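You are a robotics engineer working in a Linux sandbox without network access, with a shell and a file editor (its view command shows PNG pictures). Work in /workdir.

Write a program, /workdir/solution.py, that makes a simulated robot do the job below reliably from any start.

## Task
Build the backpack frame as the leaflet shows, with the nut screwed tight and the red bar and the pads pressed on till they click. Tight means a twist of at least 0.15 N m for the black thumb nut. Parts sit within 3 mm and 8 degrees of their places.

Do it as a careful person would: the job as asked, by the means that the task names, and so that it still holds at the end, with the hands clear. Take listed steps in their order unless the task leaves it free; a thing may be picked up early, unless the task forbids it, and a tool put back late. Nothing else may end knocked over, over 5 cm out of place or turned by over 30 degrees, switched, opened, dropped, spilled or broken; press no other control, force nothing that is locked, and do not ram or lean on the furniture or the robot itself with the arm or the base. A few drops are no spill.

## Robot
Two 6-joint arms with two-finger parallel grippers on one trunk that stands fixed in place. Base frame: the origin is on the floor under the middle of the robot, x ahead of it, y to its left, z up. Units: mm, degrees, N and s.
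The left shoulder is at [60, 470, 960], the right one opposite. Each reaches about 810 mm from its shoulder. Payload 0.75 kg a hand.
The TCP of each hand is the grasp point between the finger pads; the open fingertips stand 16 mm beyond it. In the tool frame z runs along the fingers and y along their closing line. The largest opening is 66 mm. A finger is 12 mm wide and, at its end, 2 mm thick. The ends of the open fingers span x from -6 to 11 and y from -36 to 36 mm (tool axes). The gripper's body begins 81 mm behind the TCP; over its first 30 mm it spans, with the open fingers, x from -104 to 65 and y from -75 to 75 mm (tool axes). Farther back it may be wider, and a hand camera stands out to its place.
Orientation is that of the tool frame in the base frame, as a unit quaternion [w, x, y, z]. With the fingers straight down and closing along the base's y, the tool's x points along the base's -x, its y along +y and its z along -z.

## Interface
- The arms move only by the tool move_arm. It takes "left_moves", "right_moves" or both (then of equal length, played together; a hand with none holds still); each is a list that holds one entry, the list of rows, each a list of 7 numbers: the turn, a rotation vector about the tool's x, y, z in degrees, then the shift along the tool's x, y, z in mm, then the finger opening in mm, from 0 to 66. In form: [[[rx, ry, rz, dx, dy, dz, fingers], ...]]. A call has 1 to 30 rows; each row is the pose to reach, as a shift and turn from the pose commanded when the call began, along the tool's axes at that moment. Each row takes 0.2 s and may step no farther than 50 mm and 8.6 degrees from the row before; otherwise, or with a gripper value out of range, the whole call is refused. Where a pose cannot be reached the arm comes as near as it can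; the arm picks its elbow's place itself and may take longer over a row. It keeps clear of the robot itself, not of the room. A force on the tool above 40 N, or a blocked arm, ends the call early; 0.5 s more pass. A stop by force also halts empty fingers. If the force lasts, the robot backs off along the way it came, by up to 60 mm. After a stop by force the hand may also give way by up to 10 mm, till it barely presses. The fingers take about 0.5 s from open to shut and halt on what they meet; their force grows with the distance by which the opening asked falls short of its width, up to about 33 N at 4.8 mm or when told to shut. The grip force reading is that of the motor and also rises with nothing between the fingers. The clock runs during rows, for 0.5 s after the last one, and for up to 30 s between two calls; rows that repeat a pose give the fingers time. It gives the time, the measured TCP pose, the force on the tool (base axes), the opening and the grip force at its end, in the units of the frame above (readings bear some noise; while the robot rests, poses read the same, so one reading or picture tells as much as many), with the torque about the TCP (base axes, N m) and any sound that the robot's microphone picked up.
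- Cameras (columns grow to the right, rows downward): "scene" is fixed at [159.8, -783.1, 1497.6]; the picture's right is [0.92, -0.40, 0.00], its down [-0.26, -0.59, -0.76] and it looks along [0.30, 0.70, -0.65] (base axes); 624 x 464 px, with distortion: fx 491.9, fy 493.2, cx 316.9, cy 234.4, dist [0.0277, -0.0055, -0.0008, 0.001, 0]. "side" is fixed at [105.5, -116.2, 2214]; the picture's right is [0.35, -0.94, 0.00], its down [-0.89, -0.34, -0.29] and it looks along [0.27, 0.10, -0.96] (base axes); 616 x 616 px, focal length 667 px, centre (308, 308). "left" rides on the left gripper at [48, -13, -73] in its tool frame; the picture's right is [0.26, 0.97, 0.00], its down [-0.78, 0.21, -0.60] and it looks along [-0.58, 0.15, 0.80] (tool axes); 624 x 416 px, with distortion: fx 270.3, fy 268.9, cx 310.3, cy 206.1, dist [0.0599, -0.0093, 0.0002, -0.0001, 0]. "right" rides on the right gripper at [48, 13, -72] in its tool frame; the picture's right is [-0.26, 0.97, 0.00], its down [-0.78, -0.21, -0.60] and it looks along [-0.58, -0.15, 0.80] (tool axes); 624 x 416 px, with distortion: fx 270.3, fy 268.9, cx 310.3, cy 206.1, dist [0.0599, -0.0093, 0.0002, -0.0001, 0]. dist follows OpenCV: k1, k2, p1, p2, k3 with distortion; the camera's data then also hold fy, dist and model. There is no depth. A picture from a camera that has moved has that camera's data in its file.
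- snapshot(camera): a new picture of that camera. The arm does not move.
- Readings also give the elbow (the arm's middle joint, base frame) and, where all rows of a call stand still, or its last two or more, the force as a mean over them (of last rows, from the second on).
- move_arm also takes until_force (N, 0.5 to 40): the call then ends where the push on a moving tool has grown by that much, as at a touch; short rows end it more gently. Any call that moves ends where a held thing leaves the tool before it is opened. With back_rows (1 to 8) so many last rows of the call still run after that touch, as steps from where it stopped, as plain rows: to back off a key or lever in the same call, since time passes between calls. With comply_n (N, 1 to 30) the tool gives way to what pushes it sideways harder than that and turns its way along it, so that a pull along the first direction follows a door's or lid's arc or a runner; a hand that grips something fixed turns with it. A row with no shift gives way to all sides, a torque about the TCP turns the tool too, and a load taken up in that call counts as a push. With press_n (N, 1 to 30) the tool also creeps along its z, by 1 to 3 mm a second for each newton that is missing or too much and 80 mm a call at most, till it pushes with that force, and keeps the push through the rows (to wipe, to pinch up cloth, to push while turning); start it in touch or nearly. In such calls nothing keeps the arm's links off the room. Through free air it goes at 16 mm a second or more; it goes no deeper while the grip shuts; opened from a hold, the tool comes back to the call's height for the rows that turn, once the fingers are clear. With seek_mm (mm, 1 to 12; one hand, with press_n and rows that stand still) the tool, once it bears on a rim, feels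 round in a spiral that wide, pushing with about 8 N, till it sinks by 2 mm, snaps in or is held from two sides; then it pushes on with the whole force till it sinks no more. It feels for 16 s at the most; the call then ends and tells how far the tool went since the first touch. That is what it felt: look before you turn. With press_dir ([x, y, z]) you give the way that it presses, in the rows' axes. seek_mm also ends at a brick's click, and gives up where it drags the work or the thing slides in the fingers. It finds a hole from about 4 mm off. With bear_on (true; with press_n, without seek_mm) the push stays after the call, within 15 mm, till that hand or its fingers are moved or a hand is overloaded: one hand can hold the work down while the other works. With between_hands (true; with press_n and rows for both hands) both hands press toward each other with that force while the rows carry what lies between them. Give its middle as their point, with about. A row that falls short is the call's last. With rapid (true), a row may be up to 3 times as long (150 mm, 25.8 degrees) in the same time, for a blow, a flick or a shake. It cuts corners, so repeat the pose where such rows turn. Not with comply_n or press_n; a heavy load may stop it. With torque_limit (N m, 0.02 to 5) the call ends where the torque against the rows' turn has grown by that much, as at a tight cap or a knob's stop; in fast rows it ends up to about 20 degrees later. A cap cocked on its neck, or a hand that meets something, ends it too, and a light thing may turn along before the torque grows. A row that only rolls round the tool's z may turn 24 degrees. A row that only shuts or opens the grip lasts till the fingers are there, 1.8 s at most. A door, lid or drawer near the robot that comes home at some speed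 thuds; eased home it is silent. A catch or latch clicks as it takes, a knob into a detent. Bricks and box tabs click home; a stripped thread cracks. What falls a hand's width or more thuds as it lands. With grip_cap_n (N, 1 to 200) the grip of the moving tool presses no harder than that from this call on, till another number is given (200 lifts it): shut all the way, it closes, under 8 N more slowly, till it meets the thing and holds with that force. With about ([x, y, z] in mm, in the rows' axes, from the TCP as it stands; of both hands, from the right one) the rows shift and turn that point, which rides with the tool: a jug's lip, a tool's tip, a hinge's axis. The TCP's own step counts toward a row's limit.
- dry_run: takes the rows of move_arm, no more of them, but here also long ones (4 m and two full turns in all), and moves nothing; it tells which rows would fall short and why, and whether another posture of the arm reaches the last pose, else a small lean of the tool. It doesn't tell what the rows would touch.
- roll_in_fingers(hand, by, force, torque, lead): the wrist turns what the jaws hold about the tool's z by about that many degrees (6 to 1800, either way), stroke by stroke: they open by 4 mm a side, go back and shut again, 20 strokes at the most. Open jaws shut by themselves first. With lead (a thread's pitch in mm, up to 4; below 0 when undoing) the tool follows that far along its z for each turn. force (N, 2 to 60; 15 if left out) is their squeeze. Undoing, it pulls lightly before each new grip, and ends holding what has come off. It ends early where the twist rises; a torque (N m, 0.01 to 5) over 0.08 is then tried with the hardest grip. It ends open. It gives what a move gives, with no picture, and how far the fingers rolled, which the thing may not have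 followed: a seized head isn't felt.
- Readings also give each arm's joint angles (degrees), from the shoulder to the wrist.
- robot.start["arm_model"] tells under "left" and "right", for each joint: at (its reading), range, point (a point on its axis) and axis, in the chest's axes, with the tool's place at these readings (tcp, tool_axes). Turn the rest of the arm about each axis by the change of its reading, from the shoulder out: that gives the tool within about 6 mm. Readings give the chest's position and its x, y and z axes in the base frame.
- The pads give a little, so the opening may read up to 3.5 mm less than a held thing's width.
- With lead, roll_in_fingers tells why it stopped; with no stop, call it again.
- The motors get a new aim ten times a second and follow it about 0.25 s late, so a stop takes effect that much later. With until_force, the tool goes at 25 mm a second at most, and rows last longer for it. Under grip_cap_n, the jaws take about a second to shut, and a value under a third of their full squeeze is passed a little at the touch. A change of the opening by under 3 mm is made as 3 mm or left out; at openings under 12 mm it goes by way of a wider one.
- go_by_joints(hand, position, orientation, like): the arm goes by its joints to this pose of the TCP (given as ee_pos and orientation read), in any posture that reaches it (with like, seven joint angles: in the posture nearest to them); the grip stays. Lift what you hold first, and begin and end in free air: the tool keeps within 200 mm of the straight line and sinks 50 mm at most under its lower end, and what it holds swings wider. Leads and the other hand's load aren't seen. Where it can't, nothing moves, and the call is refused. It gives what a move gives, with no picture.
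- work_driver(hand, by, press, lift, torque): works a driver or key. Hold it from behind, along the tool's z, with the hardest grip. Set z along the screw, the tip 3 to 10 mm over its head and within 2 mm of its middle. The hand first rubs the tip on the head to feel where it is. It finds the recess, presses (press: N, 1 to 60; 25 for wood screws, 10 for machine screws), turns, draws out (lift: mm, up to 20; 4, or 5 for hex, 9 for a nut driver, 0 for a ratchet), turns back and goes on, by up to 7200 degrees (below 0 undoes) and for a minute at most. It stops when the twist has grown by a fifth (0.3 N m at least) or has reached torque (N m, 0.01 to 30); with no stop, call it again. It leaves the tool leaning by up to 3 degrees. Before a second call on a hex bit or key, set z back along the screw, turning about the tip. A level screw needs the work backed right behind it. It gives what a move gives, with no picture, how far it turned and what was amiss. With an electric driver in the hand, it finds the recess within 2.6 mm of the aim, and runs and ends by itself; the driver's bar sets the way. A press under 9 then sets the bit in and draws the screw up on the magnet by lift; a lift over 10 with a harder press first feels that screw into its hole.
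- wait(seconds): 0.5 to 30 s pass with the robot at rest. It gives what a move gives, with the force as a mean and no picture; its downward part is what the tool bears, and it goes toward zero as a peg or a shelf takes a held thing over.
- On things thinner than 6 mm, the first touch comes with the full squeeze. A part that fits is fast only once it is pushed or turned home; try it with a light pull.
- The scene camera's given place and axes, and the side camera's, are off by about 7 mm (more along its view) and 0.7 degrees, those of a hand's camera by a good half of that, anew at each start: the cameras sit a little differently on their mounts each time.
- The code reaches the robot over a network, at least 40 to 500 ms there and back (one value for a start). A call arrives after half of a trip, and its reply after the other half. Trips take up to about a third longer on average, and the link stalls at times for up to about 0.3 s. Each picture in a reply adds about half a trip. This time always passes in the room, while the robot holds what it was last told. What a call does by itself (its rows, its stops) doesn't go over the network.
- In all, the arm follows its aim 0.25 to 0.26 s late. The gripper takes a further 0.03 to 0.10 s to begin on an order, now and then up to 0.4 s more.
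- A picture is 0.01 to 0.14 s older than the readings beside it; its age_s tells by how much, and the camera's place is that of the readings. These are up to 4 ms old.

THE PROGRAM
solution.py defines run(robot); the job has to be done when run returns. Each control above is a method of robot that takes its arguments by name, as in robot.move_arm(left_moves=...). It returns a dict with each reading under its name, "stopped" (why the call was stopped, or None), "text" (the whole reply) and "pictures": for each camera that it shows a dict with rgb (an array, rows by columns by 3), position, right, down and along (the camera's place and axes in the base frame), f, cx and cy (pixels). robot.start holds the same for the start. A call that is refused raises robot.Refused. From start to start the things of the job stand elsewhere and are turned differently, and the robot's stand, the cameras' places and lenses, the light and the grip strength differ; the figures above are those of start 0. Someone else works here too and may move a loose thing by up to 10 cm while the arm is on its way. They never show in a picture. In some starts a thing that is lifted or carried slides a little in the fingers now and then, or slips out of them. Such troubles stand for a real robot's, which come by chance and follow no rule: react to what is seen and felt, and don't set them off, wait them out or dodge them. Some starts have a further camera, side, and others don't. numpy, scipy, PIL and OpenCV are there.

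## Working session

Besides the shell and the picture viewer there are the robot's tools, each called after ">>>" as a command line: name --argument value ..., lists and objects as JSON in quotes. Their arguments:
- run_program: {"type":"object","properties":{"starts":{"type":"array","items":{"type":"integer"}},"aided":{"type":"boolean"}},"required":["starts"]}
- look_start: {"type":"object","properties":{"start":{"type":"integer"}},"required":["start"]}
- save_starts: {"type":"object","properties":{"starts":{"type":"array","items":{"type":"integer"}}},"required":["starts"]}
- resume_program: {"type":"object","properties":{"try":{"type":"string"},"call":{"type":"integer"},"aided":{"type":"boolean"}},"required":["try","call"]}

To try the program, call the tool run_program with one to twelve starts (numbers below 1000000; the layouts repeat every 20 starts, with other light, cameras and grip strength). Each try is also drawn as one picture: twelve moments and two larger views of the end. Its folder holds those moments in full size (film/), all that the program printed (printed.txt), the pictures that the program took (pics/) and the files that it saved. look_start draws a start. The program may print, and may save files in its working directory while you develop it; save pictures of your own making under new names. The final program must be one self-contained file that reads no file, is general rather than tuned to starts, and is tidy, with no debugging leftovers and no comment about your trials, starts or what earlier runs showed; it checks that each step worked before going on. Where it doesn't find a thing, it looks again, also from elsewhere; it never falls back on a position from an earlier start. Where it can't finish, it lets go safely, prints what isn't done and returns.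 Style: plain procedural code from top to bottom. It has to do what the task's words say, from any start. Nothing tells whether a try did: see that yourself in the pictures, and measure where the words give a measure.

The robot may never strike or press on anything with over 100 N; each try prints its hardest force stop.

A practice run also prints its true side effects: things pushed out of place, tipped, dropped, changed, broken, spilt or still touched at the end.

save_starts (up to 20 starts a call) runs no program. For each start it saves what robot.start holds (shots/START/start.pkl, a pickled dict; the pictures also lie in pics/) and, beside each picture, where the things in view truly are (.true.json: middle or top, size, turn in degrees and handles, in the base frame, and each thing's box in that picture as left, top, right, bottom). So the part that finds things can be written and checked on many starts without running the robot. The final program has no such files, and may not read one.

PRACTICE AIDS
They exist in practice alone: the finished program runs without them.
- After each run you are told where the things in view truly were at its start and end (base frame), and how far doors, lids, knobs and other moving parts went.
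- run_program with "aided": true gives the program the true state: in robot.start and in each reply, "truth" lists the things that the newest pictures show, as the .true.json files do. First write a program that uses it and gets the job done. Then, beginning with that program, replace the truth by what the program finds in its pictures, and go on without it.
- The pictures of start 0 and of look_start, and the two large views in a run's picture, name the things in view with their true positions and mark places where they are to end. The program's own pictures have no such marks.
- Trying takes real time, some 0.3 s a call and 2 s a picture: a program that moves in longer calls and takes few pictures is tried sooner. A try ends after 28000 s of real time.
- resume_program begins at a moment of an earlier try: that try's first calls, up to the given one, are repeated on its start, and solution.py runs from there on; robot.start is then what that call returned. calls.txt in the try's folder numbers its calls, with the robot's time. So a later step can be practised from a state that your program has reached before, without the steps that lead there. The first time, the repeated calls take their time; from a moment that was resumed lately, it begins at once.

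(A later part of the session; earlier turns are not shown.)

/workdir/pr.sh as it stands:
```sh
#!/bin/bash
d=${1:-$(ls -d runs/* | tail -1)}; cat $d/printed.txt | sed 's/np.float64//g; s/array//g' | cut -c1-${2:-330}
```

```bash
cd /workdir && cat src/65_planning.py src/70_grasping.py
```

```text
# ---------------------------------------------------------------- planning where the sheet lies

HANDLES = (-125.0, 11.0)    # the sheet is slid by the pocket or the loop of its near stay
HANDLE_SIDE = -62.0
STAY_LEAN = 20.0            # the fingers point this far along the stay that they hold
NUT_STROKE = (-120.0, 150.0)     # the last joint's readings at both ends of a turn of the nut


def spots(places, u, v):
    """Where the points (u, v) of a flat thing are when it lies at each of places (x, y, yaw)."""
    c, s = np.cos(np.radians(places[..., 2:])), np.sin(np.radians(places[..., 2:]))
    return np.stack([places[..., :1] + c * u - s * v, places[..., 1:2] + s * u + c * v], -1)


def rim_of(kind):
    corners = footprint(kind, np.eye(4))
    sides = [np.linspace(a, b, int(np.linalg.norm(b - a) / 12) + 1, endpoint=False) for a, b in zip(corners, np.roll(corners, -1, 0))]
    return np.vstack(sides)[::2 if kind["size"][0] < 100 else 1]


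def sheet_place():
    return WORLD["x"][[48, 49, 51]]


def stay_lane(places, seat):
    """The strip of table over which a stay is fed in."""
    return spots(places, np.arange(150, 311, 10), seat[1, 3])


def suits(job, places, room, more=0.0):
    """Whether a job can be done with the sheet at each of places."""
    name, seat = job
    u, v = seat[:2, 3]
    if name == "stay":
        wrist = spots(places, np.array([85, 260]) + HAND_LENGTH * np.sin(np.radians(STAY_LEAN)), v)
        return in_reach("right", wrist, more).all(-1) & (at_cells(room, stay_lane(places, seat)).min(-1) > 24 - more)
    borne = at_cells(WORLD["mat"], spots(places, u + (10 - more) * np.array([1, 1, -1, -1]), v + 35 * np.array([1, -1, 1, -1])))
    return in_reach("left", spots(places, u, v), more)[..., 0] & borne.all(-1)


def handles_in_reach(places, more=0.0):
    xy = spots(places, np.array(HANDLES), HANDLE_SIDE)
    out = xy - ARM["left"]["shoulder"][:2]
    return in_reach("left", xy, more) & (np.abs(wrap(np.degrees(np.arctan2(out[..., 1], out[..., 0])) - places[..., 2:])) < 145 + more)


def route(room, worth):
    """The sheet's places along the cheapest way to a place of great worth; None if there is none."""
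    steps = np.stack(np.mgrid[-17:18, -20:21, -20:21], -1)
    places, rim = sheet_place() + steps * (10, 10, 5), rim_of(SHEET).T
    clear, front = np.zeros((2,) + steps.shape[:3])
    for k, layer in enumerate(places):
        xy = spots(layer, *rim)
        clear[k], front[k] = at_cells(room, xy).min(-1), xy[..., 0].min(-1)
    borne = at_cells(room_in(~WORLD["mat"]), places[..., :2]) > 45
    usable = (clear > 3) & (front > 235) & borne & handles_in_reach(places).any(-1)
    usable |= (np.abs(steps).max(-1) < 3) & (clear >= clear[17, 20, 20]) & handles_in_reach(places, 18).any(-1)
    toll = np.where(usable, 1 + 0.08 * np.maximum(18 - clear, 0) ** 2, np.inf)
    toll[[0, -1]] = toll[:, [0, -1]] = toll[:, :, [0, -1]] = np.inf
    toll, edges = toll.ravel(), []
    nodes = np.flatnonzero(np.isfinite(toll))
    for step in steps[16:19, 19:22, 19:22].reshape(-1, 3)[14:]:
        beside = nodes + step @ (41 * 41, 41, 1)
        length = np.linalg.norm(step * (10, 10, 12)) * (toll[nodes] + toll[beside]) / 2
        edges.append(np.c_[nodes, beside, length][np.isfinite(length)])
    a, b, length = np.vstack(edges).T
    graph = coo_matrix((length, (a.astype(int), b.astype(int))), (toll.size, toll.size))
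    cost, before = csgraph.dijkstra(graph, directed=False, indices=toll.size // 2, return_predecessors=True)
    total = cost + 20 * toll - worth(places).ravel()
    way = [total.argmin()]
    while before[way[-1]] >= 0:
        way.append(before[way[-1]])
    return places.reshape(-1, 3)[way[::-1]] if np.isfinite(total.min()) else None


def route_for(jobs, room):
    """A route to where the first of these jobs can be done, and as many of the next as may be."""
    def worth(places):
        in_a_row = np.cumprod([suits(job, places, room) for job in jobs], 0).sum(0)
        return np.where(in_a_row > 0, 400.0 * in_a_row, -np.inf)

    return route(room, worth)


def room_for_sheet(parts):
    return room_in(WORLD["fixed"] | painted([footprint(part, part["pose"]) for part in parts]))


# ---------------------------------------------------------------- taking and laying down

REACH = 570.0        # how far from its shoulder a wrist may be while the hand presses
FINGERTIP = np.array([3.3, 0.0, 15.7])
SLIP = spread_of(3, 0.8, 3.5, 1.5, 4, 1)     # how a part may shift between the fingers, in the tool's frame


def in_reach(hand, xy, more=0.0):
    return (np.linalg.norm(xy - ARM[hand]["shoulder"][:2], axis=-1) < REACH + more) & (xy[..., 0] > 300 - more)


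def loose_parts():
    return [part for part in WORLD["parts"] if part["state"] == "loose"]


def forget(part):
    """Gives a part up as lost, so that it is searched for before the work goes on."""
    WORLD["parts"] = [other for other in WORLD["parts"] if other is not part]
    WORLD["last seen " + part["name"]] = place_of(part)[:3, 3]
    if ARM[part["hand"]]["holds"] is part:
        ARM[part["hand"]]["holds"] = None


def look_again(view, part):
    """Corrects a loose part from a close view; returns by how much."""
    ways = []
    for yaw in (0, 180) if part["name"] == "bar" else (0,):
        trial = dict(part, pose=part["pose"] @ flat(0, 0, 0, yaw), spread=part["spread"] + loosely(part, 2))
        WORLD["parts"] = [trial if other is part else other for other in WORLD["parts"]]
        found = fit_part(view, trial)
        WORLD["parts"] = [part if other is trial else other for other in WORLD["parts"]]
        if adopt_part(trial, found):
            ways.append((found["met"], np.linalg.norm(found["x"][:3]) + yaw, trial))
    if not ways:
        forget(part)
        raise Mishap(f"the {part['name']} is not where it was")
    _, change, best = max(ways, key=lambda way: way[0])
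    part.update(best)
    return change


def ground(points):
    """The height of what lies under these points."""
    sheet = sheet_pose()
    on_sheet = (np.abs(apply(inv(sheet), points)[:, :2]) < (154, 94)).all(1)
    return sheet[2, 3] - 3 + np.maximum(3 * on_sheet, BOARD * at_cells(WORLD["by boards"], points[:, :2]))


def finger_points(G, opening):
    levels = np.array([finger(opening, side, back)[4:] for side in (-1, 1) for back in (15.7, 11, 6, 0, -8)])
    return apply(G, np.vstack([levels, (levels + np.roll(levels, 1, 1)) / 2]).reshape(-1, 3))


def gap_to_others(part, points):
    things = [(other["shape"], place_of(other)) for other in WORLD["parts"] if other is not part] + [(SHEET["shape"], sheet_pose())]
    return min((apply(inv(T), points) @ piece["planes"][:, :3].T + piece["planes"][:, 3]).max(1).min()
               for shape, T in things for piece in shape if "planes" in piece)


def grips(part):
    """Ways to take a part across its width, handiest first: the cost, the hand in the part's frame, and that without the roll."""
    length, width, height = part["size"]
    is_round, out = length == width, []
    hand = pose((0, 0, 0), FINGERS_DOWN) @ pose(-FINGERTIP * (not is_round, 1, 1))
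    for spin in range(0, 360, 30 if is_round else 180):
        for offset in (0,) if is_round else (0, -7, 7, -14, 14):
            for lean in range(-32, 33, 8):
                for roll in range(-20, 21, 10) if height > 10 else (0,):
                    at, leant = flat(offset, 0, part["tips"], spin), pose(R=turn((0, lean, 0))) @ hand
                    out.append((abs(offset) / 7 + abs(lean) / 12 + abs(roll) / 6, at @ pose(R=turn((roll, 0, 0))) @ leant, at @ leant))
    return sorted(out, key=lambda grip: grip[0])


def seats_for(part, seat):
    """The seat in every turn that the part fits it in."""
    if part["name"] == "nut":
        centre = sheet_pose() @ seat
        return [seat @ flat(0, 0, 0, bearing("left", centre[:3, 3]) - NUT_STROKE[0] - yaw_of(centre))]
    return [seat] if part["name"] == "bar" else [seat, seat @ flat(0, 0, 0, 180)]


def seat_cost(part, seat, X):
    """How awkward it is to bring a part that sits at X in the left hand onto a seat; inf if it cannot be done."""
    if part["name"] == "nut":
        return 0.0 if tilt_of(X) > 173 and abs(X[0, 3]) < 2.5 else np.inf
    G = sheet_pose() @ seat @ inv(X)
    lean = 180 - tilt_of(G)
    return lean / 8 + abs(joints_for("left", G)[5]) / 200 if lean < 22 and slack("left", G) > 0.5 else np.inf


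def choose_grasp(part, seat):
    """The hand's pose and opening that take a loose part clear of its neighbours, if possible ready for its seat."""
    T = part["pose"]
    if tilt_of(T) < np.clip(220 / part["size"][1], 4, 9):
        centre = pose((0, 0, part["size"][2] / 2))
        T = levelled(T @ centre) @ inv(centre)
    best = (np.inf, None, None)
    for cost, grip, squared in grips(part):
        if cost > best[0]:
            break
        G = T @ grip
        lean = 180 - tilt_of(G)
        if lean > 34 or G[0, 3] < 280 or slack("left", G) < 0.5:
            continue
        cost += lean / 15 + abs(joints_for("left", G)[5]) / 200
        if seat is not None:
            cost += min(8, *(seat_cost(part, way, inv(squared)) for way in seats_for(part, seat)))
        for margin in (8, 5.5, 3.5):
            opening = part["size"][1] + 2 * margin
            points = finger_points(G, opening)
            lift = max(0, (ground(points) + 1.5 - points[:, 2]).max())
            if cost + lift / 2 + (8 - margin) / 3 < best[0]:
                tight = max(0, 3 - gap_to_others(part, points + lift * UP))
                best = min(best, (cost + lift / 2 + (8 - margin) / 3 + tight, raised(G, lift), opening), key=lambda choice: choice[0])
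    if best[1] is None:
        raise Trouble(f"the {part['name']} is out of reach")
    return best[1:]


def close_on(robot, hand, G, opening, above, width):
    """Lowers the open fingers onto a grasp and shuts them on something of that width."""
    settle(robot, hand, raised(G, above), opening=opening)
    go_on(robot, hand, raised(G, above), G)
    if miss_of(hand, G)[1] < -min(6, 0.6 * above):
        raise Mishap("the fingers came down on something")
    if abs(set_fingers(robot, hand, 0) + 1 - width) > 3.5 + 0.03 * width:
        raise Mishap("the fingers did not close as they should")


def take(part):
    """Books a part as held, squared and centred by the flat fingers."""
    arm, centre = ARM[part["hand"]], np.array([0, 0, part["size"][2] / 2])
    X = inv(tool(part["hand"])) @ part["pose"]
    if part["name"] == "nut":
        X = X @ flat(0, 0, 0, heading(-X[0]))
    R = turn(np.degrees(np.cross(X[:3, 1], (0, np.sign(X[1, 1]), 0)))) @ X[:3, :3]
    part.update(state="held", pose=pose(apply(X, centre) * (1, 0, 1) - R @ centre, R), gripped=arm["width"])
    arm["holds"] = part


def see_held(view, part):
    """Measures how a part sits in the fingers now; returns whether it showed."""
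    part["spread"] = carried(SLIP, part["pose"]) + loosely(part, 1.5) * (part["name"] == "nut")
    return adopt_part(part, fit_part(view, part), 0.55)


def release(robot, part, state="loose"):
    """Opens the fingers a little and lifts them away."""
    arm, T = ARM[part["hand"]], place_of(part)
    part.update(state=state, pose=T if state == "loose" else inv(sheet_pose()) @ T, spread=loosely(part, 2))
    arm["holds"] = None
    set_fingers(robot, part["hand"], arm["width"] + 12)
    rise(robot, part["hand"])


def pick(robot, part, seat=None):
    """Lifts a loose part with the left hand."""
    above = part["size"][2] - part["tips"] + 3
    for _ in range(3):
        travel(robot, "left", raised(choose_grasp(part, seat)[0], above + 18), opening=66)
        if look_again(look(robot, "left"), part) < 3:
            break
    G, opening = choose_grasp(part, seat)
    if miss_of("left", G)[2] > 10:
        travel(robot, "left", raised(G, above + 10))
    close_on(robot, "left", G, opening, above, part["size"][1])
    take(part)
    rise(robot, "left")


def lay_down(robot, part, kept_free=()):
    """Lays a held part on a bare patch of the mat, where upright fingers reach it again."""
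    hand, T = part["hand"], place_of(part)
    taken = [footprint(SHEET, sheet_pose()), *kept_free] + [footprint(other, other["pose"]) for other in loose_parts()]
    room = room_in(WORLD["fixed"] | painted(taken) | ~WORLD["mat"])
    length, width, _ = part["size"]
    rim = np.vstack([rim_of(part), [(along, side * (width / 2 + 6)) for along in (-8, 8) for side in (-1, 1)]])
    cells = MAP_XY[::3, ::3][in_reach(hand, MAP_XY[::3, ::3], -10) & (room[::3, ::3] > width / 2 + 2)]
    places = np.array([(x, y, yaw) for x, y in cells for yaw in range(0, 360, 15)]).reshape(-1, 3)
    clear = at_cells(room, spots(places, *rim.T)).min(1)
    cost = np.linalg.norm(places[:, :2] - T[:2, 3], axis=1) / 100 + np.abs(wrap(places[:, 2] - yaw_of(T))) / 200 - np.minimum(clear, 18) / 3
    drop = min(lowest(part), finger_points(tool(hand), width)[:, 2].min()) - sheet_pose()[2, 3] + 1.5
    for x, y, yaw in places[clear > 2][np.argsort(cost[clear > 2])][:3000]:
        G = flat(x, y, T[2, 3] - drop, yaw) @ inv(levelled(T)) @ tool(hand)
        if slack(hand, G) > 2:
            travel(robot, hand, raised(G, 12))
            move(robot, hand, G, 3)
            release(robot, part)
            part.update(pose=flat(x, y, sheet_pose()[2, 3] - 3, yaw), spread=loosely(part, 3))
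            return
    raise Trouble(f"there is no room to lay the {part['name']} down")
```

```bash
cd /workdir && cat src/80_steps.py src/90_run.py
```

```text
# ---------------------------------------------------------------- sliding the sheet

def slide(robot, places):
    """Slides the sheet along a route, as far as one handle stays in reach."""
    runs = np.cumprod(handles_in_reach(places, 18), 0).sum(0)
    handle = hand_pose((HANDLES[runs.argmax()], HANDLE_SIDE, FINGERTIP[2] + 4), 0)
    park(robot, "right")
    travel(robot, "left", raised(sheet_pose() @ handle, 45), opening=66)
    if not see_sheet(look(robot, "left"), 2) or np.linalg.norm(sheet_place() - places[0]) > 6:
        search_sheet(robot, "left")
        return
    close_on(robot, "left", sheet_pose() @ handle, 32, 15, 20)
    fine = np.array([np.interp(np.arange(1, 2 * runs.max() - 1) / 2, np.arange(len(places)), column) for column in places.T]).T
    grip, z = inv(tool("left")) @ sheet_pose(), sheet_pose()[2, 3] + 1.5
    try:
        follow(robot, "left", [joints_for("left", flat(x, y, z, yaw) @ handle) for x, y, yaw in fine])
    finally:
        T = tool("left") @ grip
        WORLD["x"][[48, 49, 51]] = T[0, 3], T[1, 3], yaw_of(T)
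        doubt_sheet(4, 2)
    set_fingers(robot, "left", 32)
    rise(robot, "left")
    set_fingers(robot, "left", 66)
    if not see_sheet(look(robot, "left")):
        search_sheet(robot, "left")


def clear_the_way(robot, jobs):
    """Lays aside the loose part that is most in the way of the sheet."""
    places = route_for(jobs, room_for_sheet([]))
    if places is None:
        raise Trouble(f"the sheet cannot be brought to where the {jobs[0][0]} can be fitted")
    swept = list(spots(places, *footprint(SHEET, np.eye(4), 12).T))
    room = room_in(painted(swept))
    parts = [part for part in loose_parts() if part["hand"] == "left"]
    part = min(parts, key=lambda part: at_cells(room, footprint(part, part["pose"])).mean())
    pick(robot, part)
    see_held(look(robot, "left"), part)
    lay_down(robot, part, swept)


def bring_sheet(robot, jobs):
    """Sees to it that the sheet lies where the first of these jobs can be done."""
    for _ in range(8):
        room = room_for_sheet([part for part in loose_parts() if not on_sheet(part)])
        if suits(jobs[0], sheet_place(), room, 10):
            return
        places = route_for(jobs, room)
        if places is None:
            clear_the_way(robot, jobs)
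        else:
            slide(robot, places)
    raise Trouble("the sheet does not come to where it is needed")


def put_sheet_back(robot):
    def away(places):
        return np.linalg.norm((places - WORLD["home"]) * (1, 1, 2), axis=-1)

    for _ in range(4):
        places = route(room_for_sheet([]), lambda places: -40 * away(places)) if away(sheet_place()) > 20 else None
        if places is None or len(places) < 2:
            return
        slide(robot, places)


def on_sheet(part):
    return (np.abs((inv(sheet_pose()) @ place_of(part))[:2, 3]) < (150, 90)).all()


def nearest_loose(name, seat):
    return min((part for part in loose_parts() if part["name"] == name),
               key=lambda part: np.linalg.norm((part["pose"] - sheet_pose() @ seat)[:2, 3]))


def offset(part, seat):
    """How far a part is from its seat: shift and turn in the seat's frame."""
    return untwist(inv(sheet_pose() @ seat) @ place_of(part))


# ---------------------------------------------------------------- the stays

STAY_HOME = -136.5      # where along the sheet a stay's tip meets the end of its pocket


def stay_ends(part):
    """The tip and the rear end of a stay, in the sheet's frame."""
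    return apply(inv(sheet_pose()) @ place_of(part), [(125, 0, 5), (-125, 0, 5)])


def in_channel(part):
    """Whether a stay has passed through one of the loops."""
    ends = stay_ends(part)
    return ends[:, 0].min() < 12 and (np.abs(np.abs(ends[:, 1]) - 62) < 9).all() and (ends[:, 2] < 12).all()


def stay_grasp(part):
    """The hand across the stay near its rear end, the fingertips' lowest corner just above its underside."""
    G = levelled(part["pose"]) @ hand_pose((0, 0, 0), 0, STAY_LEAN)
    G[:3, 3] = apply(part["pose"], (-100, 0, 5)) + (part["tips"] - 5) * UP - G[:3, :3] @ (8.3, 0, FINGERTIP[2])
    return G


def grip_stay(robot, part):
    def handiness(T):
        if in_channel(part):
            return -np.cos(np.radians(yaw_of(T) - yaw_of(sheet_pose())))
        return min(slack("right", stay_grasp(dict(part, pose=T))), 3) + np.cos(np.radians(yaw_of(T) - bearing("right", T[:3, 3])))

    part["pose"] = max((part["pose"], part["pose"] @ flat(0, 0, 0, 180)), key=handiness)
    for along, turns in ((-105, (0, 20, -20)), (-90, (70, -70, 45, -45))):
        target, yaw = apply(part["pose"], (along, 0, 5)), yaw_of(part["pose"])
        view = next(filter(None, (look_at(robot, "right", target, 150, yaw + more) for more in turns)), None)
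        if view and look_again(view, part) > 15:
            raise Mishap("the stay has moved")
    G = stay_grasp(part)
    if slack("right", G) < 0:
        raise Trouble("a stay is out of reach")
    travel(robot, "right", raised(G, 25), opening=34)
    close_on(robot, "right", G, 34, 10, 10)
    take(part)


def feeding(part, seat, tip, height=0.0):
    """The hand's pose that has the stay's tip at that point of its channel, dipping slightly."""
    return sheet_pose() @ flat(tip, seat[1, 3], height, 180) @ pose(R=turn((0, 0.4, 0))) @ pose((-125, 0, 0)) @ inv(part["pose"])


def watch_stay(robot, part):
    """The left camera measures the held stay against the sheet; returns how far along the tip is."""
    view = look(robot, "left")
    if not see_sheet(view, 2):
        raise Mishap("the sheet does not show")
    part["spread"] = spread_of(2, 2, 2, 0, 0.8, 1)
    adopt_part(part, fit_part(view, part))
    return stay_ends(part)[0, 0]


def post_watch(robot, seat):
    """Sets the left camera over the pocket, looking up the channel."""
    target, yaw = apply(sheet_pose(), (-140, 0.7 * seat[1, 3], 0)), yaw_of(sheet_pose())
    T = next((T for T in (vantage("left", target, 150, yaw + more) for more in (0, 20, -20)) if T is not None), None)
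    if T is None:
        raise Trouble("the left camera cannot watch the stay")
    travel(robot, "left", T, opening=66)


def enter_loop(robot, part, seat):
    onward = -sheet_pose()[:3, 0]
    rise(robot, "right")
    travel(robot, "right", feeding(part, seat, 50, 35))
    see_held(look(robot, "right"), part)
    for _ in range(3):
        before = feeding(part, seat, 45, 4)
        settle(robot, "right", before, point=apply(part["pose"], (125, 0, 5)), side=1.5)
        watch_stay(robot, part)
        if np.linalg.norm(stay_ends(part)[0] - (45, seat[1, 3], 9)) < 5:
            break
    settle(robot, "right", feeding(part, seat, 35), point=apply(part["pose"], (125, 0, 5)), side=1, onward=onward)
    move(robot, "right", feeding(part, seat, -5), 5)
    if watch_stay(robot, part) > 10:
        move(robot, "right", feeding(part, seat, 50), 7)
        raise Mishap("the stay missed its loop")


def insert_stay(robot, name, seat):
    part = ARM["right"]["holds"] or nearest_loose(name, seat)
    post_watch(robot, seat)
    if part["state"] == "loose":
        grip_stay(robot, part)
    if not in_channel(part):
        enter_loop(robot, part, seat)
    if stay_ends(part)[0, 0] > -125:
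        move(robot, "right", feeding(part, seat, -98), 7)
        watch_stay(robot, part)
    move(robot, "right", feeding(part, seat, STAY_HOME - 4), 4)
    watch_stay(robot, part)
    release(robot, part)
    set_fingers(robot, "right", 66)
    view = look(robot, "right")
    see_sheet(view, 1.5)
    look_again(view, part)
    if not in_channel(part) or stay_ends(part)[0, 0] > STAY_HOME + 1.8:
        raise Mishap("the stay is not home in its pocket")
    part.update(state="fitted", pose=seat)


# ---------------------------------------------------------------- the bar, the plate and the pads

def over(part, seat, height):
    """The left hand's pose that holds the part so high above its seat."""
    X = pose(part["pose"][:3, 3], FINGERS_DOWN) if part["name"] == "nut" else part["pose"]
    return raised(sheet_pose() @ seat, height) @ inv(X)


def see_both(robot, part, seat):
    """Measures the sheet and the held part in one picture; returns how far that moved the part's aim."""
    before, view = offset(part, seat), look(robot, "left")
    if not see_sheet(view):
        WORLD["sheet lost"] = True
        raise Mishap("the sheet is not where it was")
    shown = see_held(view, part)
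    if seat_cost(part, seat, part["pose"]) == np.inf:
        raise Awkward(f"the {part['name']} sits badly in the fingers")
    change = offset(part, seat) - before
    return np.linalg.norm(change[:3]) + 0.3 * np.linalg.norm(change[3:]) if shown else np.inf


def fetch(robot, name, seat):
    """Brings a part over its seat; returns it, and the seat turned the way it will take it."""
    part = ARM["left"]["holds"] or nearest_loose(name, seat)
    if part["state"] == "loose":
        pick(robot, part, seat)
    if not see_held(look(robot, "left"), part):
        raise Awkward(f"the {name} does not show in the fingers")
    cost, seat = min(((seat_cost(part, way, part["pose"]), way) for way in seats_for(part, seat)), key=lambda choice: choice[0])
    if cost == np.inf:
        raise Awkward(f"the {name} cannot be fitted as it is held")
    travel(robot, "left", over(part, seat, CARRIED - (sheet_pose() @ seat)[2, 3]))
    see_both(robot, part, seat)
    return part, seat


def lower(robot, part, seat, heights, end):
    """Lines the part up by eye at each of these heights above its seat, then lowers it straight to the height end."""
    for height in heights:
        for _ in range(3):
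            settle(robot, "left", over(part, seat, height), point=part["pose"][:3, 3])
            if see_both(robot, part, seat) < 2.5:
                break
    settle(robot, "left", over(part, seat, heights[-1]), point=part["pose"][:3, 3], side=0.35)
    WORLD["heard"] = ""
    go_on(robot, "left", over(part, seat, heights[-1]), over(part, seat, end))


def clicked():
    return "snap" in WORLD["heard"] or "click" in WORLD["heard"]


def press_on(robot, name, seat):
    part, seat = fetch(robot, name, seat)
    lower(robot, part, seat, (14,) if name == "bar" else (11,), 0)
    resting = ARM["left"]["command"]
    try:
        for force in (19, 27):
            push = bearing_down("left", force)
            send(robot, "left", [resting + share * push for share in (0.25, 0.5, 0.75, 1, 1, 1, 0.5, 0)])
            if clicked():
                break
    except Mishap:
        if not clicked():
            raise
    doubt_sheet(3, 1.5)
    if not clicked():
        raise Mishap(f"the {name} did not click")
    try:
        release(robot, part, "fitted")
    finally:
        part["pose"] = seat


def seated(robot, part, seat):
    """Measures a part that was let go over its seat; returns its offset."""
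    view = look(robot, "left")
    if not see_sheet(view, 1.5):
        WORLD["sheet lost"] = True
        raise Mishap("the sheet is not where it was")
    if not adopt_part(part, fit_part(view, part), 0.5) or np.linalg.norm(offset(part, seat)[:2]) > 3:
        forget(part)
        raise Mishap(f"the {part['name']} is not on its seat")
    return offset(part, seat)


def lay_plate(robot, name, seat):
    part, seat = fetch(robot, name, seat)
    lower(robot, part, seat, (19, 7), -1)
    if offset(part, seat)[2] > 2.2:
        raise Mishap("the plate did not drop over its key")
    release(robot, part, "fitted")
    set_fingers(robot, "left", 66)
    off = seated(robot, part, seat)
    if off[2] > 2.2 or np.linalg.norm(off[3:]) > 7:
        forget(part)
        raise Mishap("the plate does not lie flat on its key")


# ---------------------------------------------------------------- the nut

TIGHT = 0.28     # N m as read at the wrist, which leaves the 0.15 that is asked for after friction and noise
ROLL = np.eye(6)[5]


def turn_nut(robot, force, stride):
    """One stroke, pressing down so that the sheet stays put; returns the greatest twist felt."""
    arm, push, felt = ARM["left"], bearing_down("left", force), 0.0
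    send(robot, "left", [arm["command"] + push / 2, arm["command"] + push])
    while felt < TIGHT and arm["command"][5] < NUT_STROKE[1] - 5:
        step = min(stride, NUT_STROKE[1] - arm["command"][5]) * (0.5 if felt > TIGHT / 2 else 1)
        rows = int(step / 8) + 1
        send(robot, "left", arm["command"] + np.outer(np.arange(1, rows + 1) / rows * step, ROLL), rest=2)
        felt = max(felt, -arm["torque"] @ forward("left", arm["read"])[:3, 2])
    send(robot, "left", [arm["command"] - push + ROLL * (arm["read"] - arm["command"])])
    return felt


def screw_nut(robot, name, seat):
    part = next(part for part in WORLD["parts"] if part["name"] == name)
    if part["state"] != "fitted":
        part, way = fetch(robot, name, seat)
        lower(robot, part, way, (12,), 6)
        ARM["left"]["holds"] = None
        part.update(state="fitted", pose=raised(seat, 7.5))
        turn_nut(robot, 4, 300)
    heights, tight = [], 0
    while tight < 2:
        set_fingers(robot, "left", 44)
        height = offset(part, seat)[2]
        grasp = raised(sheet_pose() @ seats_for(part, seat)[0] @ hand_pose((0, 0, FINGERTIP[2]), 0), max(height + 2, 5.5))
        travel_round_nut(robot, grasp)
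        part["spread"] = spread_of(0.7, 0.7, 2.5, 0.5, 0.5, 0)
        heights.append(seated(robot, part, seat)[2])
        if len(heights) > 4 and heights[-1] > heights[-5] - 0.8:
            part.update(state="loose" if heights[-1] > 6 else "fitted", pose=place_of(part) if heights[-1] > 6 else part["pose"])
            raise Mishap("the nut does not run down its thread")
        settle(robot, "left", grasp, side=0.6)
        set_fingers(robot, "left", 0)
        if heights[-1] > 2.2:
            turn_nut(robot, 4, 300)
        else:
            tight = tight + 1 if turn_nut(robot, 12, 20) >= TIGHT else 0
    set_fingers(robot, "left", 44)
    rise(robot, "left")


def travel_round_nut(robot, grasp):
    """Brings the open fingers back to the start of a stroke: by the last joint alone if they are still round the nut."""
    arm = ARM["left"]
    across, along, _ = miss_of("left", grasp)
    if across > 5 or abs(along) > 5:
        travel(robot, "left", raised(grasp, 15))
        return
    back = NUT_STROKE[0] - arm["command"][5]
    rows = int(abs(back) / 22) + 1
    send(robot, "left", arm["command"] + np.outer(np.arange(1, rows + 1) / rows * back, ROLL))


# ---------------------------------------------------------------- the whole job

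# The leaflet's order: each part, and its seat in the sheet's frame.
JOBS = (("stay", flat(-11.5, -62, 0, 180)), ("stay", flat(-11.5, 62, 0, 180)), ("bar", flat(122, 0, 0, 90)),
        ("plate", flat(-82, 0, 13, 90)), ("nut", flat(-82, 0, 19, 0)), ("lumbar pad", flat(-18, 0, 0, 90)),
        ("shoulder pad", flat(62, 27, 0, 0)), ("shoulder pad", flat(62, -27, 0, 0)))
STEPS = {"stay": insert_stay, "bar": press_on, "plate": lay_plate, "nut": screw_nut, "lumbar pad": press_on, "shoulder pad": press_on}


def draw_back(robot):
    """Lifts both hands clear after a mishap; a part that is still held well stays in the fingers."""
    for hand in HANDS:
        arm = ARM[hand]
        part = arm["holds"]
        if part and arm["width"] < part["gripped"] - 4:
            forget(part)
        elif part and part["name"] == "stay" and in_channel(part):
            release(robot, part)
        if not arm["holds"] and arm["opening"] == 0:
            set_fingers(robot, hand, min(arm["width"] + 12, 66))
        rise(robot, hand)


def find_missing(robot):
    """Searches for whatever was not where it was expected."""
    if WORLD.pop("sheet lost", False):
        search_sheet(robot, "right" if ARM["left"]["holds"] else "left")
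        if ARM["left"]["holds"]:
            park(robot, "right")
    for name in lacking(KINDS):
        hand = KINDS[name]["hand"]
        park(robot, "left" if hand == "right" else "right")
        survey(robot, hand, [name], WORLD["last seen " + name])


def fit_next(robot, jobs):
    name, seat = jobs[0]
    find_missing(robot)
    if not ARM["left"]["holds"]:
        bring_sheet(robot, jobs)
    if name != "stay":
        park(robot, "right")
    try:
        STEPS[name](robot, name, seat)
    except Awkward:
        lay_down(robot, ARM["left"]["holds"])
        raise


def persist(robot, step, *arguments):
    """Does a step, drawing back and trying again after each mishap."""
    for attempt in range(8):
        try:
            if attempt:
                draw_back(robot)
            return step(robot, *arguments)
        except (Mishap, robot.Refused) as mishap:
            print(f"Trying again: {mishap}")
    raise Trouble("a step failed again and again")


def withdraw(robot):
    """Lays down whatever is still held and takes the hands away."""
    draw_back(robot)
    for hand in HANDS:
        if ARM[hand]["holds"]:
            lay_down(robot, ARM[hand]["holds"])
        park(robot, hand)


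def run(robot):
    done = 0
    try:
        persist(robot, look_round)
        for done in range(len(JOBS)):
            persist(robot, fit_next, JOBS[done:])
        done = len(JOBS)
        persist(robot, put_sheet_back)
        print("The frame is built.")
    except Trouble as trouble:
        print(f"Stopped, as {trouble}. Not done: {', '.join(name for name, _ in JOBS[done:]) or 'putting the sheet back'}.")
    try:
        persist(robot, withdraw)
    except Trouble as trouble:
        print(f"The hands could not be cleared, as {trouble}.")
```

```bash
cd /workdir && ls runs | tail -5 && ls runs/022_start0 && ls runs/022_start0/film && cat dev.py
```

```text
018_start18
019_start18
020_start18
021_start18
022_start0
calls.txt
film
film.png
log.pkl
pics
printed.txt
solution.py
state_job0.pkl
state_job1.pkl
state_job2.pkl
state_job3.pkl
state_job4.pkl
state_job5.pkl
state_job6.pkl
state_job7.pkl
state_job8.pkl
00_0s.png
01_26s.png
02_69s.png
03_105s.png
04_154s.png
05_195s.png
06_287s.png
07_358s.png
08_501s.png
09_618s.png
10_807s.png
11_869s.png
import glob,pickle,sys,time,ll,json
for f in sorted(glob.glob('/workdir/src/*.py')): exec(compile(open(f).read(),f,'exec'))
np.set_printoptions(suppress=True,linewidth=180,precision=2,floatmode='fixed',sign=' ')
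class Stub: pass
def boot(n):
    r=Stub(); r.start=pickle.load(open(f'/workdir/shots/{n%20}/start.pkl','rb')); set_up(r); return r
def draw(view,res,im=None,k=1):
    if im is None: im=cv2.resize((255*(view['rgb']/255.)**0.7).astype(np.uint8),None,fx=k,fy=k,interpolation=cv2.INTER_CUBIC)
    if res is None: return im
    o=res['o']; uv=project(view,apply(res['T'],o['P']))
    for p,r,q in zip(uv,res['r'],res['q']):
        c=(0,255,0) if abs(r)<1 and q>.3 else (255,0,0)
        cv2.circle(im,(int((p[0]+.5)*k*8-4),int((p[1]+.5)*k*8-4)),int(5+2*k),c,-1,cv2.LINE_AA,3)
    return im
def truth(n): return json.load(open(glob.glob(f'/workdir/shots/{n%20}/pics/*scene*.true.json')[0]))['things']
def replay(run):
    """views of a recorded run, with the final calibration"""
    L=pickle.load(open(f'/workdir/runs/{run}/log.pkl','rb')); V=[]
    for n,name,k,rep,st in L:
        if name=='snapshot':
            W,A=pickle.loads(st); WORLD.update(W); ARM.update(A); [p.update(KINDS[p['name']]) for p in WORLD['parts']]; v=view_from(k['camera'],rep['pictures'][k['camera']]); v['n']=n; v['state']=st; v['truth']=rep.get('truth'); V.append(v)
    return V
def at(v):
    W,A=pickle.loads(v['state']); WORLD.update(W); ARM.update(A); ARM[v['hand']]['read']=v['q']; [p.update(KINDS[p['name']]) for p in WORLD['parts']]
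def bright(v): return (255*np.clip(v['rgb']/np.percentile(v['rgb'],99.5),0,1)**.8).astype(np.uint8)
def crop(v,f,k=4,r=50,T=None):
    im=draw(v,f,k=k); c=np.clip(project(v,(f['T'] if T is None else T)[:3,3]).astype(int),0,(623,415))
    im=np.pad(im,((r*k,r*k),(r*k,r*k),(0,0)))
    return im[c[1]*k:(c[1]+2*r)*k,c[0]*k:(c[0]+2*r)*k]
```

```bash
cd /workdir && ./pr.sh runs/022_start0 250 | sed -n '/==== bar/,$p' | head -150
```

```text
==== bar
checkpoint job2 111 t 236.9
  slide [ 498.9   43.1 -109.5] [ 448.9   73.1 -139.5] 8
   115 sheet True 320 0.99 [ 0.2 -0.4  0.0 -0.0  0.0 -0.1] -> [ 498.5   43.0  743.7 -109.5] [500, 43, 755]/-109/0
   118 grip miss [ 0.7  0.6  0.1] open 32 lean 0 w 19.2 q5 74
   123 sheet True 302 0.99 [ 0.4 -0.6 -0.1 -0.0  0.0  0.3] -> [ 446.9   71.3  743.7 -138.9] [448, 71, 755]/-139/0
   126 again bar 118 0.79 [-1.2 -0.0 -0.1 -0.6  0.7  0.1] 1.7 [ 590.7  286.7  747.2]/-3.6/0.3 | [591, 287, 756]/-94/0
   129 grip miss [ 0.3  0.3  0.4] open 50 lean 0 w 32.7 q5 -17
   131 held True 135 0.90 [ 0.2  0.8 -0.2 -0.1 -0.2 -0.0] X [  3.1   0.8  20.6] [-0.5  0.1] w 32.7 | [591, 290, 798]/-93/0
   133 sheet True 139 0.98 [-0.5  1.0  0.6  0.0  0.1  0.0] -> [ 447.3   71.0  743.7 -138.8] [448, 71, 755]/-139/0
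   133 held True 136 0.90 [-0.0  0.0 -0.0 -0.1 -0.1 -0.0] X [  3.2   0.8  20.6] [-0.4  0.1] w 32.7 | [352, -9, 799]/-139/0
      off [-2.3 -3.4 46.3 -0.2  0.0 -0.4]
   135 sheet True 94 0.86 [-0.2  0.1  0.4  0.0  0.1 -0.0] -> [ 447.4   71.1  743.7 -138.8] [448, 71, 755]/-139/0
   135 held True 136 0.90 [-0.0  0.0  0.0 -0.0  0.0  0.0] X [  3.2   0.8  20.6] [-0.4  0.2] w 32.7 | [354, -9, 765]/-139/0
      off [-0.8 -1.2 12.8 -0.3  0.1 -0.0]
   140 lowered [ 0.4  0.2  0.8 -0.0 -0.1 -0.2] F [-1.6  2.6  2.8] q5 -11
   < 142 move_arm ['heard: snap'] w 32.7 65.6
   142 release [121.2   0.5  -0.5]/90.1/0.2
==== plate
checkpoint job3 144 t 308.8
   147 again plate 163 1.00 [-0.5  0.2  2.3  0.1  0.1  0.2] 2.3 [ 590.6  371.8  756.7]/176.5/0.2 | [591, 372, 758]/-94/0
   151 grip miss [ 1.4 -0.2  0.2] open 64 lean 0 w 46.7 q5 -8
   153 held True 165 0.98 [ 0.2 -1.0  0.7 -2.6 -0.0 -0.0] X [  3.9   1.0  12.2] [-0.2 -2.6] w 46.7 | [590, 375, 796]/-93/3
   156 sheet True 123 0.97 [ 0.3 -0.0 -0.2  0.0 -0.0 -0.1] -> [ 447.2   71.0  743.7 -138.9] [448, 71, 755]/-139/0
   156 held True 161 0.96 [-0.1  0.0 -0.0 -0.5  0.0 -0.0] X [  3.8   0.9  12.2] [-0.2 -3.1] w 46.7 | [509, 125, 793]/-139/0
      off [ 0.6  1.1 34.2 -0.4  0.2  0.0]
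   159 sheet True 111 0.81 [-0.4  0.2 -0.2  0.0  0.0 -0.0] -> [ 447.5   71.1  743.6 -138.9] [448, 71, 755]/-139/0
   159 held True 162 0.96 [-0.0  0.0  0.0  0.1 -0.0  0.0] X [  3.8   0.9  12.2] [-0.2 -3.0] w 46.7 | [509, 126, 777]/-139/0
      off [ 1.5  0.2 18.0  0.3 -0.4  0.1]
   161 sheet True 113 0.87 [ 0.2 -0.1  0.1  0.0 -0.0 -0.0] -> [ 447.3   71.1  743.7 -139.0] [448, 71, 755]/-139/0
   161 held True 164 1.00 [ 0.1 -0.0  0.0  0.1  0.0  0.0] X [  3.8   0.9  12.2] [-0.2 -2.9] w 46.7 | [509, 125, 765]/-139/0
      off [ 0.8  1.3  6.1  0.0 -0.0 -0.1]
   166 lowered [-0.2 -0.5  1.0 -0.1 -0.2 -0.2] F [-2.6  1.1  7.0] q5 12
   166 release [-82.5   0.2  14.0]/-90.2/0.3
   170 sheet True 166 0.98 [ 0.1 -0.4  0.1  0.0 -0.0  0.1] -> [ 446.9   71.4  743.7 -138.9] [448, 72, 755]/-139/0
   170 seated 137 1.00 [ 0.2  0.9  0.4 -0.3 -0.0 -0.0] [-0.1  0.3  1.4 -0.4 -0.3 -0.2] | [510, 125, 759]/-139/0
==== nut
checkpoint job4 170 t 357.8
   173 again nut 38 1.00 [ 0.6  0.1  1.8 -0.2 -2.2  0.0] 1.9 [ 478.5  293.2  749.5]/0.0/0.7 | [480, 293, 754]/68/0
   178 grip miss [ 0.9  0.4  0.3] open 41 lean 0 w 24.0 q5 6
   180 held True 33 0.94 [ 0.0  0.7 -0.7 -0.5  2.4  0.0] X [  0.0   0.7  19.4] [-2.0  0.5] w 24.0 | [479, 295, 793]/68/0
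   182 sheet True 201 0.92 [-1.0 -0.1  0.3 -0.1 -0.0  0.1] -> [ 447.6   71.9  743.7 -138.8] [448, 72, 755]/-139/0
   182 held True 31 0.88 [-0.0  0.1  0.1  0.2 -0.4  0.0] X [  0.0   0.7  19.3] [-1.5  0.3] w 24.0 | [509, 128, 793]/-179/0
      off [ 1.7  0.6 25.9 -0.2  1.4 -0.3]
   184 sheet True 202 0.93 [-0.4  0.0  0.3 -0.1 -0.0  0.0] -> [ 448.0   72.0  743.7 -138.8] [448, 72, 755]/-139/0
   184 held True 24 0.76 [-1.2 -0.4  1.4 -0.9  0.6 -0.0] X [  1.2   0.4  17.9] [-2.1  1.3] w 24.0 | [510, 128, 778]/-179/0
      off [ 0.4 -0.8 12.5 -1.5  2.2 -0.0]
   186 lowered [-0.7 -0.9 10.5 -1.6  2.4 -0.1] F [ 3.1 -2.1 13.1] q5 -121
   190 turned 0.07 q5 150 tcp [-83.6   1.4  44.2]
   193 sheet True 200 0.91 [-1.7 -0.2  0.2 -0.0 -0.0  0.1] -> [ 449.2   73.1  743.7 -138.7] [449, 73, 755]/-139/0
   193 seated 48 0.93 [ 0.2  0.3 -0.1  0.0 -0.0 -0.0] [ 0.2  0.2  7.4  0.0 -0.0  0.0] | [510, 127, 775]/-80/0
   201 turned 0.08 q5 150 tcp [-81.0   0.6  42.8]
   204 sheet True 207 0.91 [ 0.4 -0.6  0.2 -0.1 -0.1  0.1] -> [ 448.7   73.3  743.7 -138.6] [448, 73, 755]/-139/0
   204 seated 48 0.93 [ 0.3 -0.0 -0.9 -0.0 -0.1  0.0] [ 0.4  0.2  6.5  0.0 -0.1 -0.0] | [510, 127, 774]/10/0
   212 turned 0.02 q5 150 tcp [-80.7   0.2  43.5]
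   215 sheet True 207 0.92 [-0.2 -0.2  0.1 -0.0 -0.0  0.0] -> [ 448.8   73.6  743.7 -138.6] [448, 74, 755]/-139/0
   215 seated 46 0.94 [ 0.2  0.1 -0.9  0.1  0.0  0.0] [ 0.5  0.3  5.6  0.1 -0.0  0.0] | [510, 128, 773]/99/0
   222 turned 0.01 q5 149 tcp [-80.8   0.6  42.3]
   225 sheet True 207 0.91 [-0.1 -0.4  0.1 -0.0 -0.0  0.0] -> [ 448.7   73.9  743.7 -138.6] [448, 74, 755]/-139/0
   225 seated 46 0.96 [-0.0  0.0 -1.1  0.1 -0.0 -0.0] [ 0.5  0.3  4.5  0.1 -0.1  0.0] | [510, 128, 772]/-172/0
   232 turned 0.04 q5 150 tcp [-80.6  -0.7  40.5]
   235 sheet True 202 0.91 [-0.8 -0.5  0.1 -0.0 -0.0 -0.0] -> [ 449.0   74.8  743.7 -138.6] [449, 75, 755]/-139/0
   235 seated 46 0.97 [-0.1  0.1 -0.8  0.0 -0.0 -0.0] [ 0.4  0.3  3.7  0.1 -0.1 -0.0] | [510, 129, 771]/-82/0
   242 turned 0.04 q5 150 tcp [-80.7   0.7  39.3]
   245 sheet True 200 0.91 [-0.4  0.2  0.0 -0.0 -0.0 -0.1] -> [ 449.5   75.0  743.7 -138.7] [449, 75, 755]/-139/0
   245 seated 44 0.95 [ 0.1  0.1 -0.9  0.0 -0.0  0.0] [ 0.5  0.4  2.8  0.1 -0.1  0.0] | [511, 129, 770]/6/0
   252 turned 0.05 q5 150 tcp [-80.0  -0.7  39.1]
   255 sheet True 196 0.90 [-0.1 -0.8 -0.0 -0.0 -0.0  0.1] -> [ 449.1   75.6  743.7 -138.6] [449, 76, 755]/-139/0
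   255 seated 45 0.99 [ 0.0 -0.2 -1.2  0.0  0.0  0.0] [ 0.5  0.2  1.7  0.2 -0.1  0.0] | [510, 130, 769]/97/0
   275 turned 0.11 q5 150 tcp [-80.6   0.3  38.0]
   278 sheet True 198 0.90 [-0.1 -0.1 -0.0 -0.0 -0.0 -0.1] -> [ 449.2   75.7  743.7 -138.6] [449, 76, 755]/-139/0
   278 seated 42 1.00 [-0.1  0.0 -1.1  0.0 -0.0 -0.0] [ 0.5  0.3  0.6  0.2 -0.1  0.0] | [510, 130, 768]/-174/0
   289 turned 0.33 q5 -24 tcp [-81.7   0.5  38.7]
   292 sheet True 200 0.90 [-0.2 -1.4  0.1 -0.0 -0.0  0.0] -> [ 448.6   76.9  743.7 -138.6] [448, 77, 755]/-139/0
   292 seated 34 0.98 [ 0.0 -0.1 -0.2  0.0 -0.0  0.0] [ 0.5  0.2  0.4  0.2 -0.1  0.0] | [510, 131, 768]/94/0
   301 turned 0.44 q5 -84 tcp [-83.2  -0.4  37.3]
==== lumbar pad
checkpoint job5 303 t 646.7
   306 again lumbar pad 77 0.85 [ 0.1 -1.0  0.7 -0.1 -0.1 -0.0] 1.3 [ 386.3  297.0  748.1]/75.5/0.4 | [387, 297, 759]/-14/0
   309 grip miss [ 0.8  1.7  0.2] open 62 lean 0 w 45.1 q5 74
   311 held True 95 1.00 [-0.2 -1.1 -0.4  0.5 -0.6  0.3] X [  2.4   1.1  20.3] [-0.5  0.5] w 45.1 | [384, 298, 800]/-14/1
   313 sheet True 111 0.98 [-1.0 -4.8 -0.1 -0.0  0.0 -2.1] -> [ 446.2   81.0  743.7 -140.8] [447, 82, 755]/-141/0
   313 held True 92 0.97 [ 0.2 -0.1  0.2 -0.3 -0.4  0.3] X [  2.6   1.2  20.1] [-0.9  0.3] w 45.1 | [459, 89, 800]/41/0
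      off [-2.2  3.6 45.6 -0.1 -0.7  2.1]
   317 sheet True 115 0.94 [-0.1  0.2  0.1  0.0 -0.0 -0.0] -> [ 446.4   81.0  743.7 -140.8] [447, 82, 755]/-141/0
   317 held True 84 0.88 [-0.1  0.3  0.1  0.8  0.7 -0.4] X [  2.5   1.0  20.0] [-0.3  1.1] w 45.1 | [459, 93, 764]/39/1
      off [ 0.9  0.9 10.1  0.9  0.6 -0.4]
   321 lowered [-0.5 -0.8  2.0  0.1  0.2  0.1] F [-0.8  1.0  6.1] q5 5
   < 322 move_arm ['heard: snap'] w 45.1 65.6
   322 release [-18.8   0.1   0.8]/-89.9/0.2
==== shoulder pad
checkpoint job6 324 t 691.4
   327 again shoulder pad 68 0.92 [ 0.8 -0.8  1.4  0.2 -0.2 -0.1] 1.8 [ 458.4  383.9  748.9]/86.3/2.9 | [460, 384, 757]/-94/0 [374, 394, 756]/106/20
   332 grip miss [ 0.4  1.0  0.1] open 48 lean 0 w 31.1 q5 80
   334 held True 68 1.00 [-0.5 -1.1 -0.2 -0.1 -0.2  0.3] X [  3.3   1.0  19.9] [-0.8 -0.1] w 31.1 | [457, 384, 797]/-93/0 [374, 394, 756]/106/20
   336 sheet True 100 0.97 [ 0.1 -0.8 -0.3 -0.0  0.0 -0.1] -> [ 445.8   81.4  743.6 -140.9] [446, 82, 755]/-141/0
   336 held True 66 0.99 [-0.0  0.0 -0.2 -0.4 -0.3  0.1] X [  3.2   1.0  20.1] [-1.1 -0.5] w 31.1 | [412, 21, 796]/-141/1 [374, 394, 756]/106/20
      off [-2.8  1.7 44.4 -0.2 -0.4  0.0]
   339 sheet True 103 0.91 [-0.1 -0.1 -0.2 -0.0  0.0  0.1] -> [ 445.8   81.4  743.6 -140.8] [446, 82, 755]/-141/0
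   339 held True 59 0.87 [ 0.1  0.0  0.2  0.0 -0.3 -0.1] X [  3.3   1.0  19.9] [-1.4 -0.5] w 31.1 | [413, 23, 763]/-141/1 [374, 394, 756]/106/20
      off [-0.2  3.5 10.9  0.1 -0.4 -0.2]
   348 sheet True 104 0.94 [-0.3  0.1 -0.2 -0.0  0.0  0.0] -> [ 446.0   81.4  743.6 -140.8] [446, 82, 755]/-141/0
   348 held True 57 0.84 [-0.0  0.1 -0.0  0.1 -0.1 -0.4] X [  3.3   0.9  19.9] [-1.5 -0.4] w 31.1 | [413, 22, 761]/-141/1 [374, 394, 756]/106/20
      off [-0.4  2.6  9.3 -0.0 -0.1 -0.4]
   351 sheet True 105 0.94 [ 0.1  0.1  0.0 -0.0  0.0 -0.0] -> [ 446.0   81.2  743.6 -140.8] [446, 82, 755]/-141/0
   351 held True 54 0.81 [ 0.0 -0.0  0.0 -0.0  0.0  0.0] X [  3.3   0.9  19.9] [-1.4 -0.4] w 31.1 | [414, 22, 762]/-141/1 [374, 394, 756]/106/20
      off [-0.4  2.1 10.2  0.1 -0.1 -0.2]
   355 lowered [ 0.6 -1.2  2.7 -0.3 -0.0 -0.1] F [-0.9  0.7  6.4] q5 89
   < 356 move_arm ['heard: snap'] w 31.1 65.6
   356 release [ 61.7  27.7   1.3]/179.8/0.4
==== shoulder pad
checkpoint job7 358 t 761.3
   361 again shoulder pad 69 0.91 [ 0.2 -1.9  1.6 -6.4 -0.5 -0.3] 2.5 [ 375.9  394.9  748.6]/105.6/19.9 | [415, 22, 753]/-141/0 [374, 394, 756]/106/20
   367 grip miss [ 0.1  1.1  0.3] open 48 lean 11 w 32.4 q5 60
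   369 held True 65 0.99 [-0.2 -1.5 -2.5 -2.0 -0.1  0.2] X [  3.1   1.5  22.2] [-0.3 -2.0] w 31.6 | [415, 22, 753]/-141/0 [373, 396, 799]/106/14
   373 sheet True 101 0.93 [-0.1 -1.2 -0.1 -0.0  0.0 -0.2] -> [ 445.3   82.0  743.6 -141.1] [446, 82, 755]/-141/0
   373 held True 63 0.99 [ 0.1 -0.1 -0.0 -1.4 -0.7  0.3] X [  3.2   1.6  22.2] [-1.0 -3.4] w 31.6 | [415, 22, 753]/-141/0 [380, 60, 799]/39/3
      off [-2.3 -2.7 47.2 -1.9 -0.7 -0.0]
   378 sheet True 73 0.92 [ 0.2 -0.1  0.0 -0.0  0.0  0.0] -> [ 445.1   81.9  743.6 -141.0] [446, 82, 755]/-141/0
   378 held True 56 0.86 [ 0.1 -0.2  0.2 -0.7 -0.3  0.0] X [  3.2   1.8  22.0] [-1.3 -4.1] w 31.6 | [415, 22, 753]/-141/0 [379, 66, 763]/39/1
      off [ 0.3  1.9 11.1 -0.6 -0.4  0.0]
   383 sheet True 71 0.91 [ 0.0 -0.3  0.0 -0.0  0.0 -0.0] -> [ 445.0   82.0  743.6 -141.0] [446, 82, 755]/-141/0
   383 held True 56 0.87 [-0.0 -0.1 -0.0 -0.2  0.0  0.2] X [  3.2   1.9  22.0] [-1.3 -4.3] w 31.3 | [415, 22, 753]/-141/0 [379, 66, 764]/39/1
      off [ 0.3  2.5 11.7 -0.3 -0.1  0.1]
   388 sheet True 69 0.93 [-0.0  0.3  0.0 -0.0  0.0  0.0] -> [ 445.1   81.7  743.6 -141.0] [446, 82, 755]/-141/0
   388 held True 55 0.85 [-0.0 -0.0  0.0 -0.1  0.0  0.1] X [  3.2   2.0  22.0] [-1.2 -4.4] w 31.3 | [415, 22, 753]/-141/0 [378, 66, 763]/38/1
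      off [-0.0  2.9 10.5  0.1  0.1 -0.1]
   393 lowered [ 0.5 -0.9  8.9 -0.3  0.1  0.3] F [-5.8  6.8 15.5] q5 89
   < 394 move_arm ['heard: snap'] w 31.3 65.6
   394 release [ 61.2 -25.7   0.8]/-179.9/0.3
checkpoint job8 396 t 837.7
  slide [ 445.1   81.7 -141.0] [515.1  31.7 -91.0] 13
   399 sheet True 203 0.92 [-0.4 -1.2 -0.1 -0.0  0.0 -0.3] -> [ 444.6   82.8  743.6 -141.3] [445, 83, 755]/-141/0
   403 grip miss [ 0.3  0.1  0.3] open 32 lean 0 w 19.2 q5 110
   408 sheet True 197 0.94 [-0.4 -0.7 -0.0 -0.0  0.0 -0.2] -> [512.3  32.8 743.6 -91.7] [512, 33, 755]/-92/0
The frame is built.
```

```bash
cd /workdir && sed -n 335,356p runs/022_start0/calls.txt | cut -c1-400
```

```text
335 714.8 s move_arm
336 715.1 s snapshot
337 717.8 s move_arm
338 720.0 s move_arm
339 720.4 s snapshot
340 723.1 s move_arm
341 725.4 s move_arm
342 727.6 s move_arm
343 729.9 s move_arm
344 732.1 s move_arm
345 734.4 s move_arm
346 736.7 s move_arm
347 739.0 s move_arm
348 739.5 s snapshot
349 742.3 s move_arm
350 744.5 s move_arm
351 744.9 s snapshot
352 747.6 s move_arm
353 749.8 s move_arm
354 752.1 s move_arm
355 753.9 s move_arm
356 756.5 s move_arm
```

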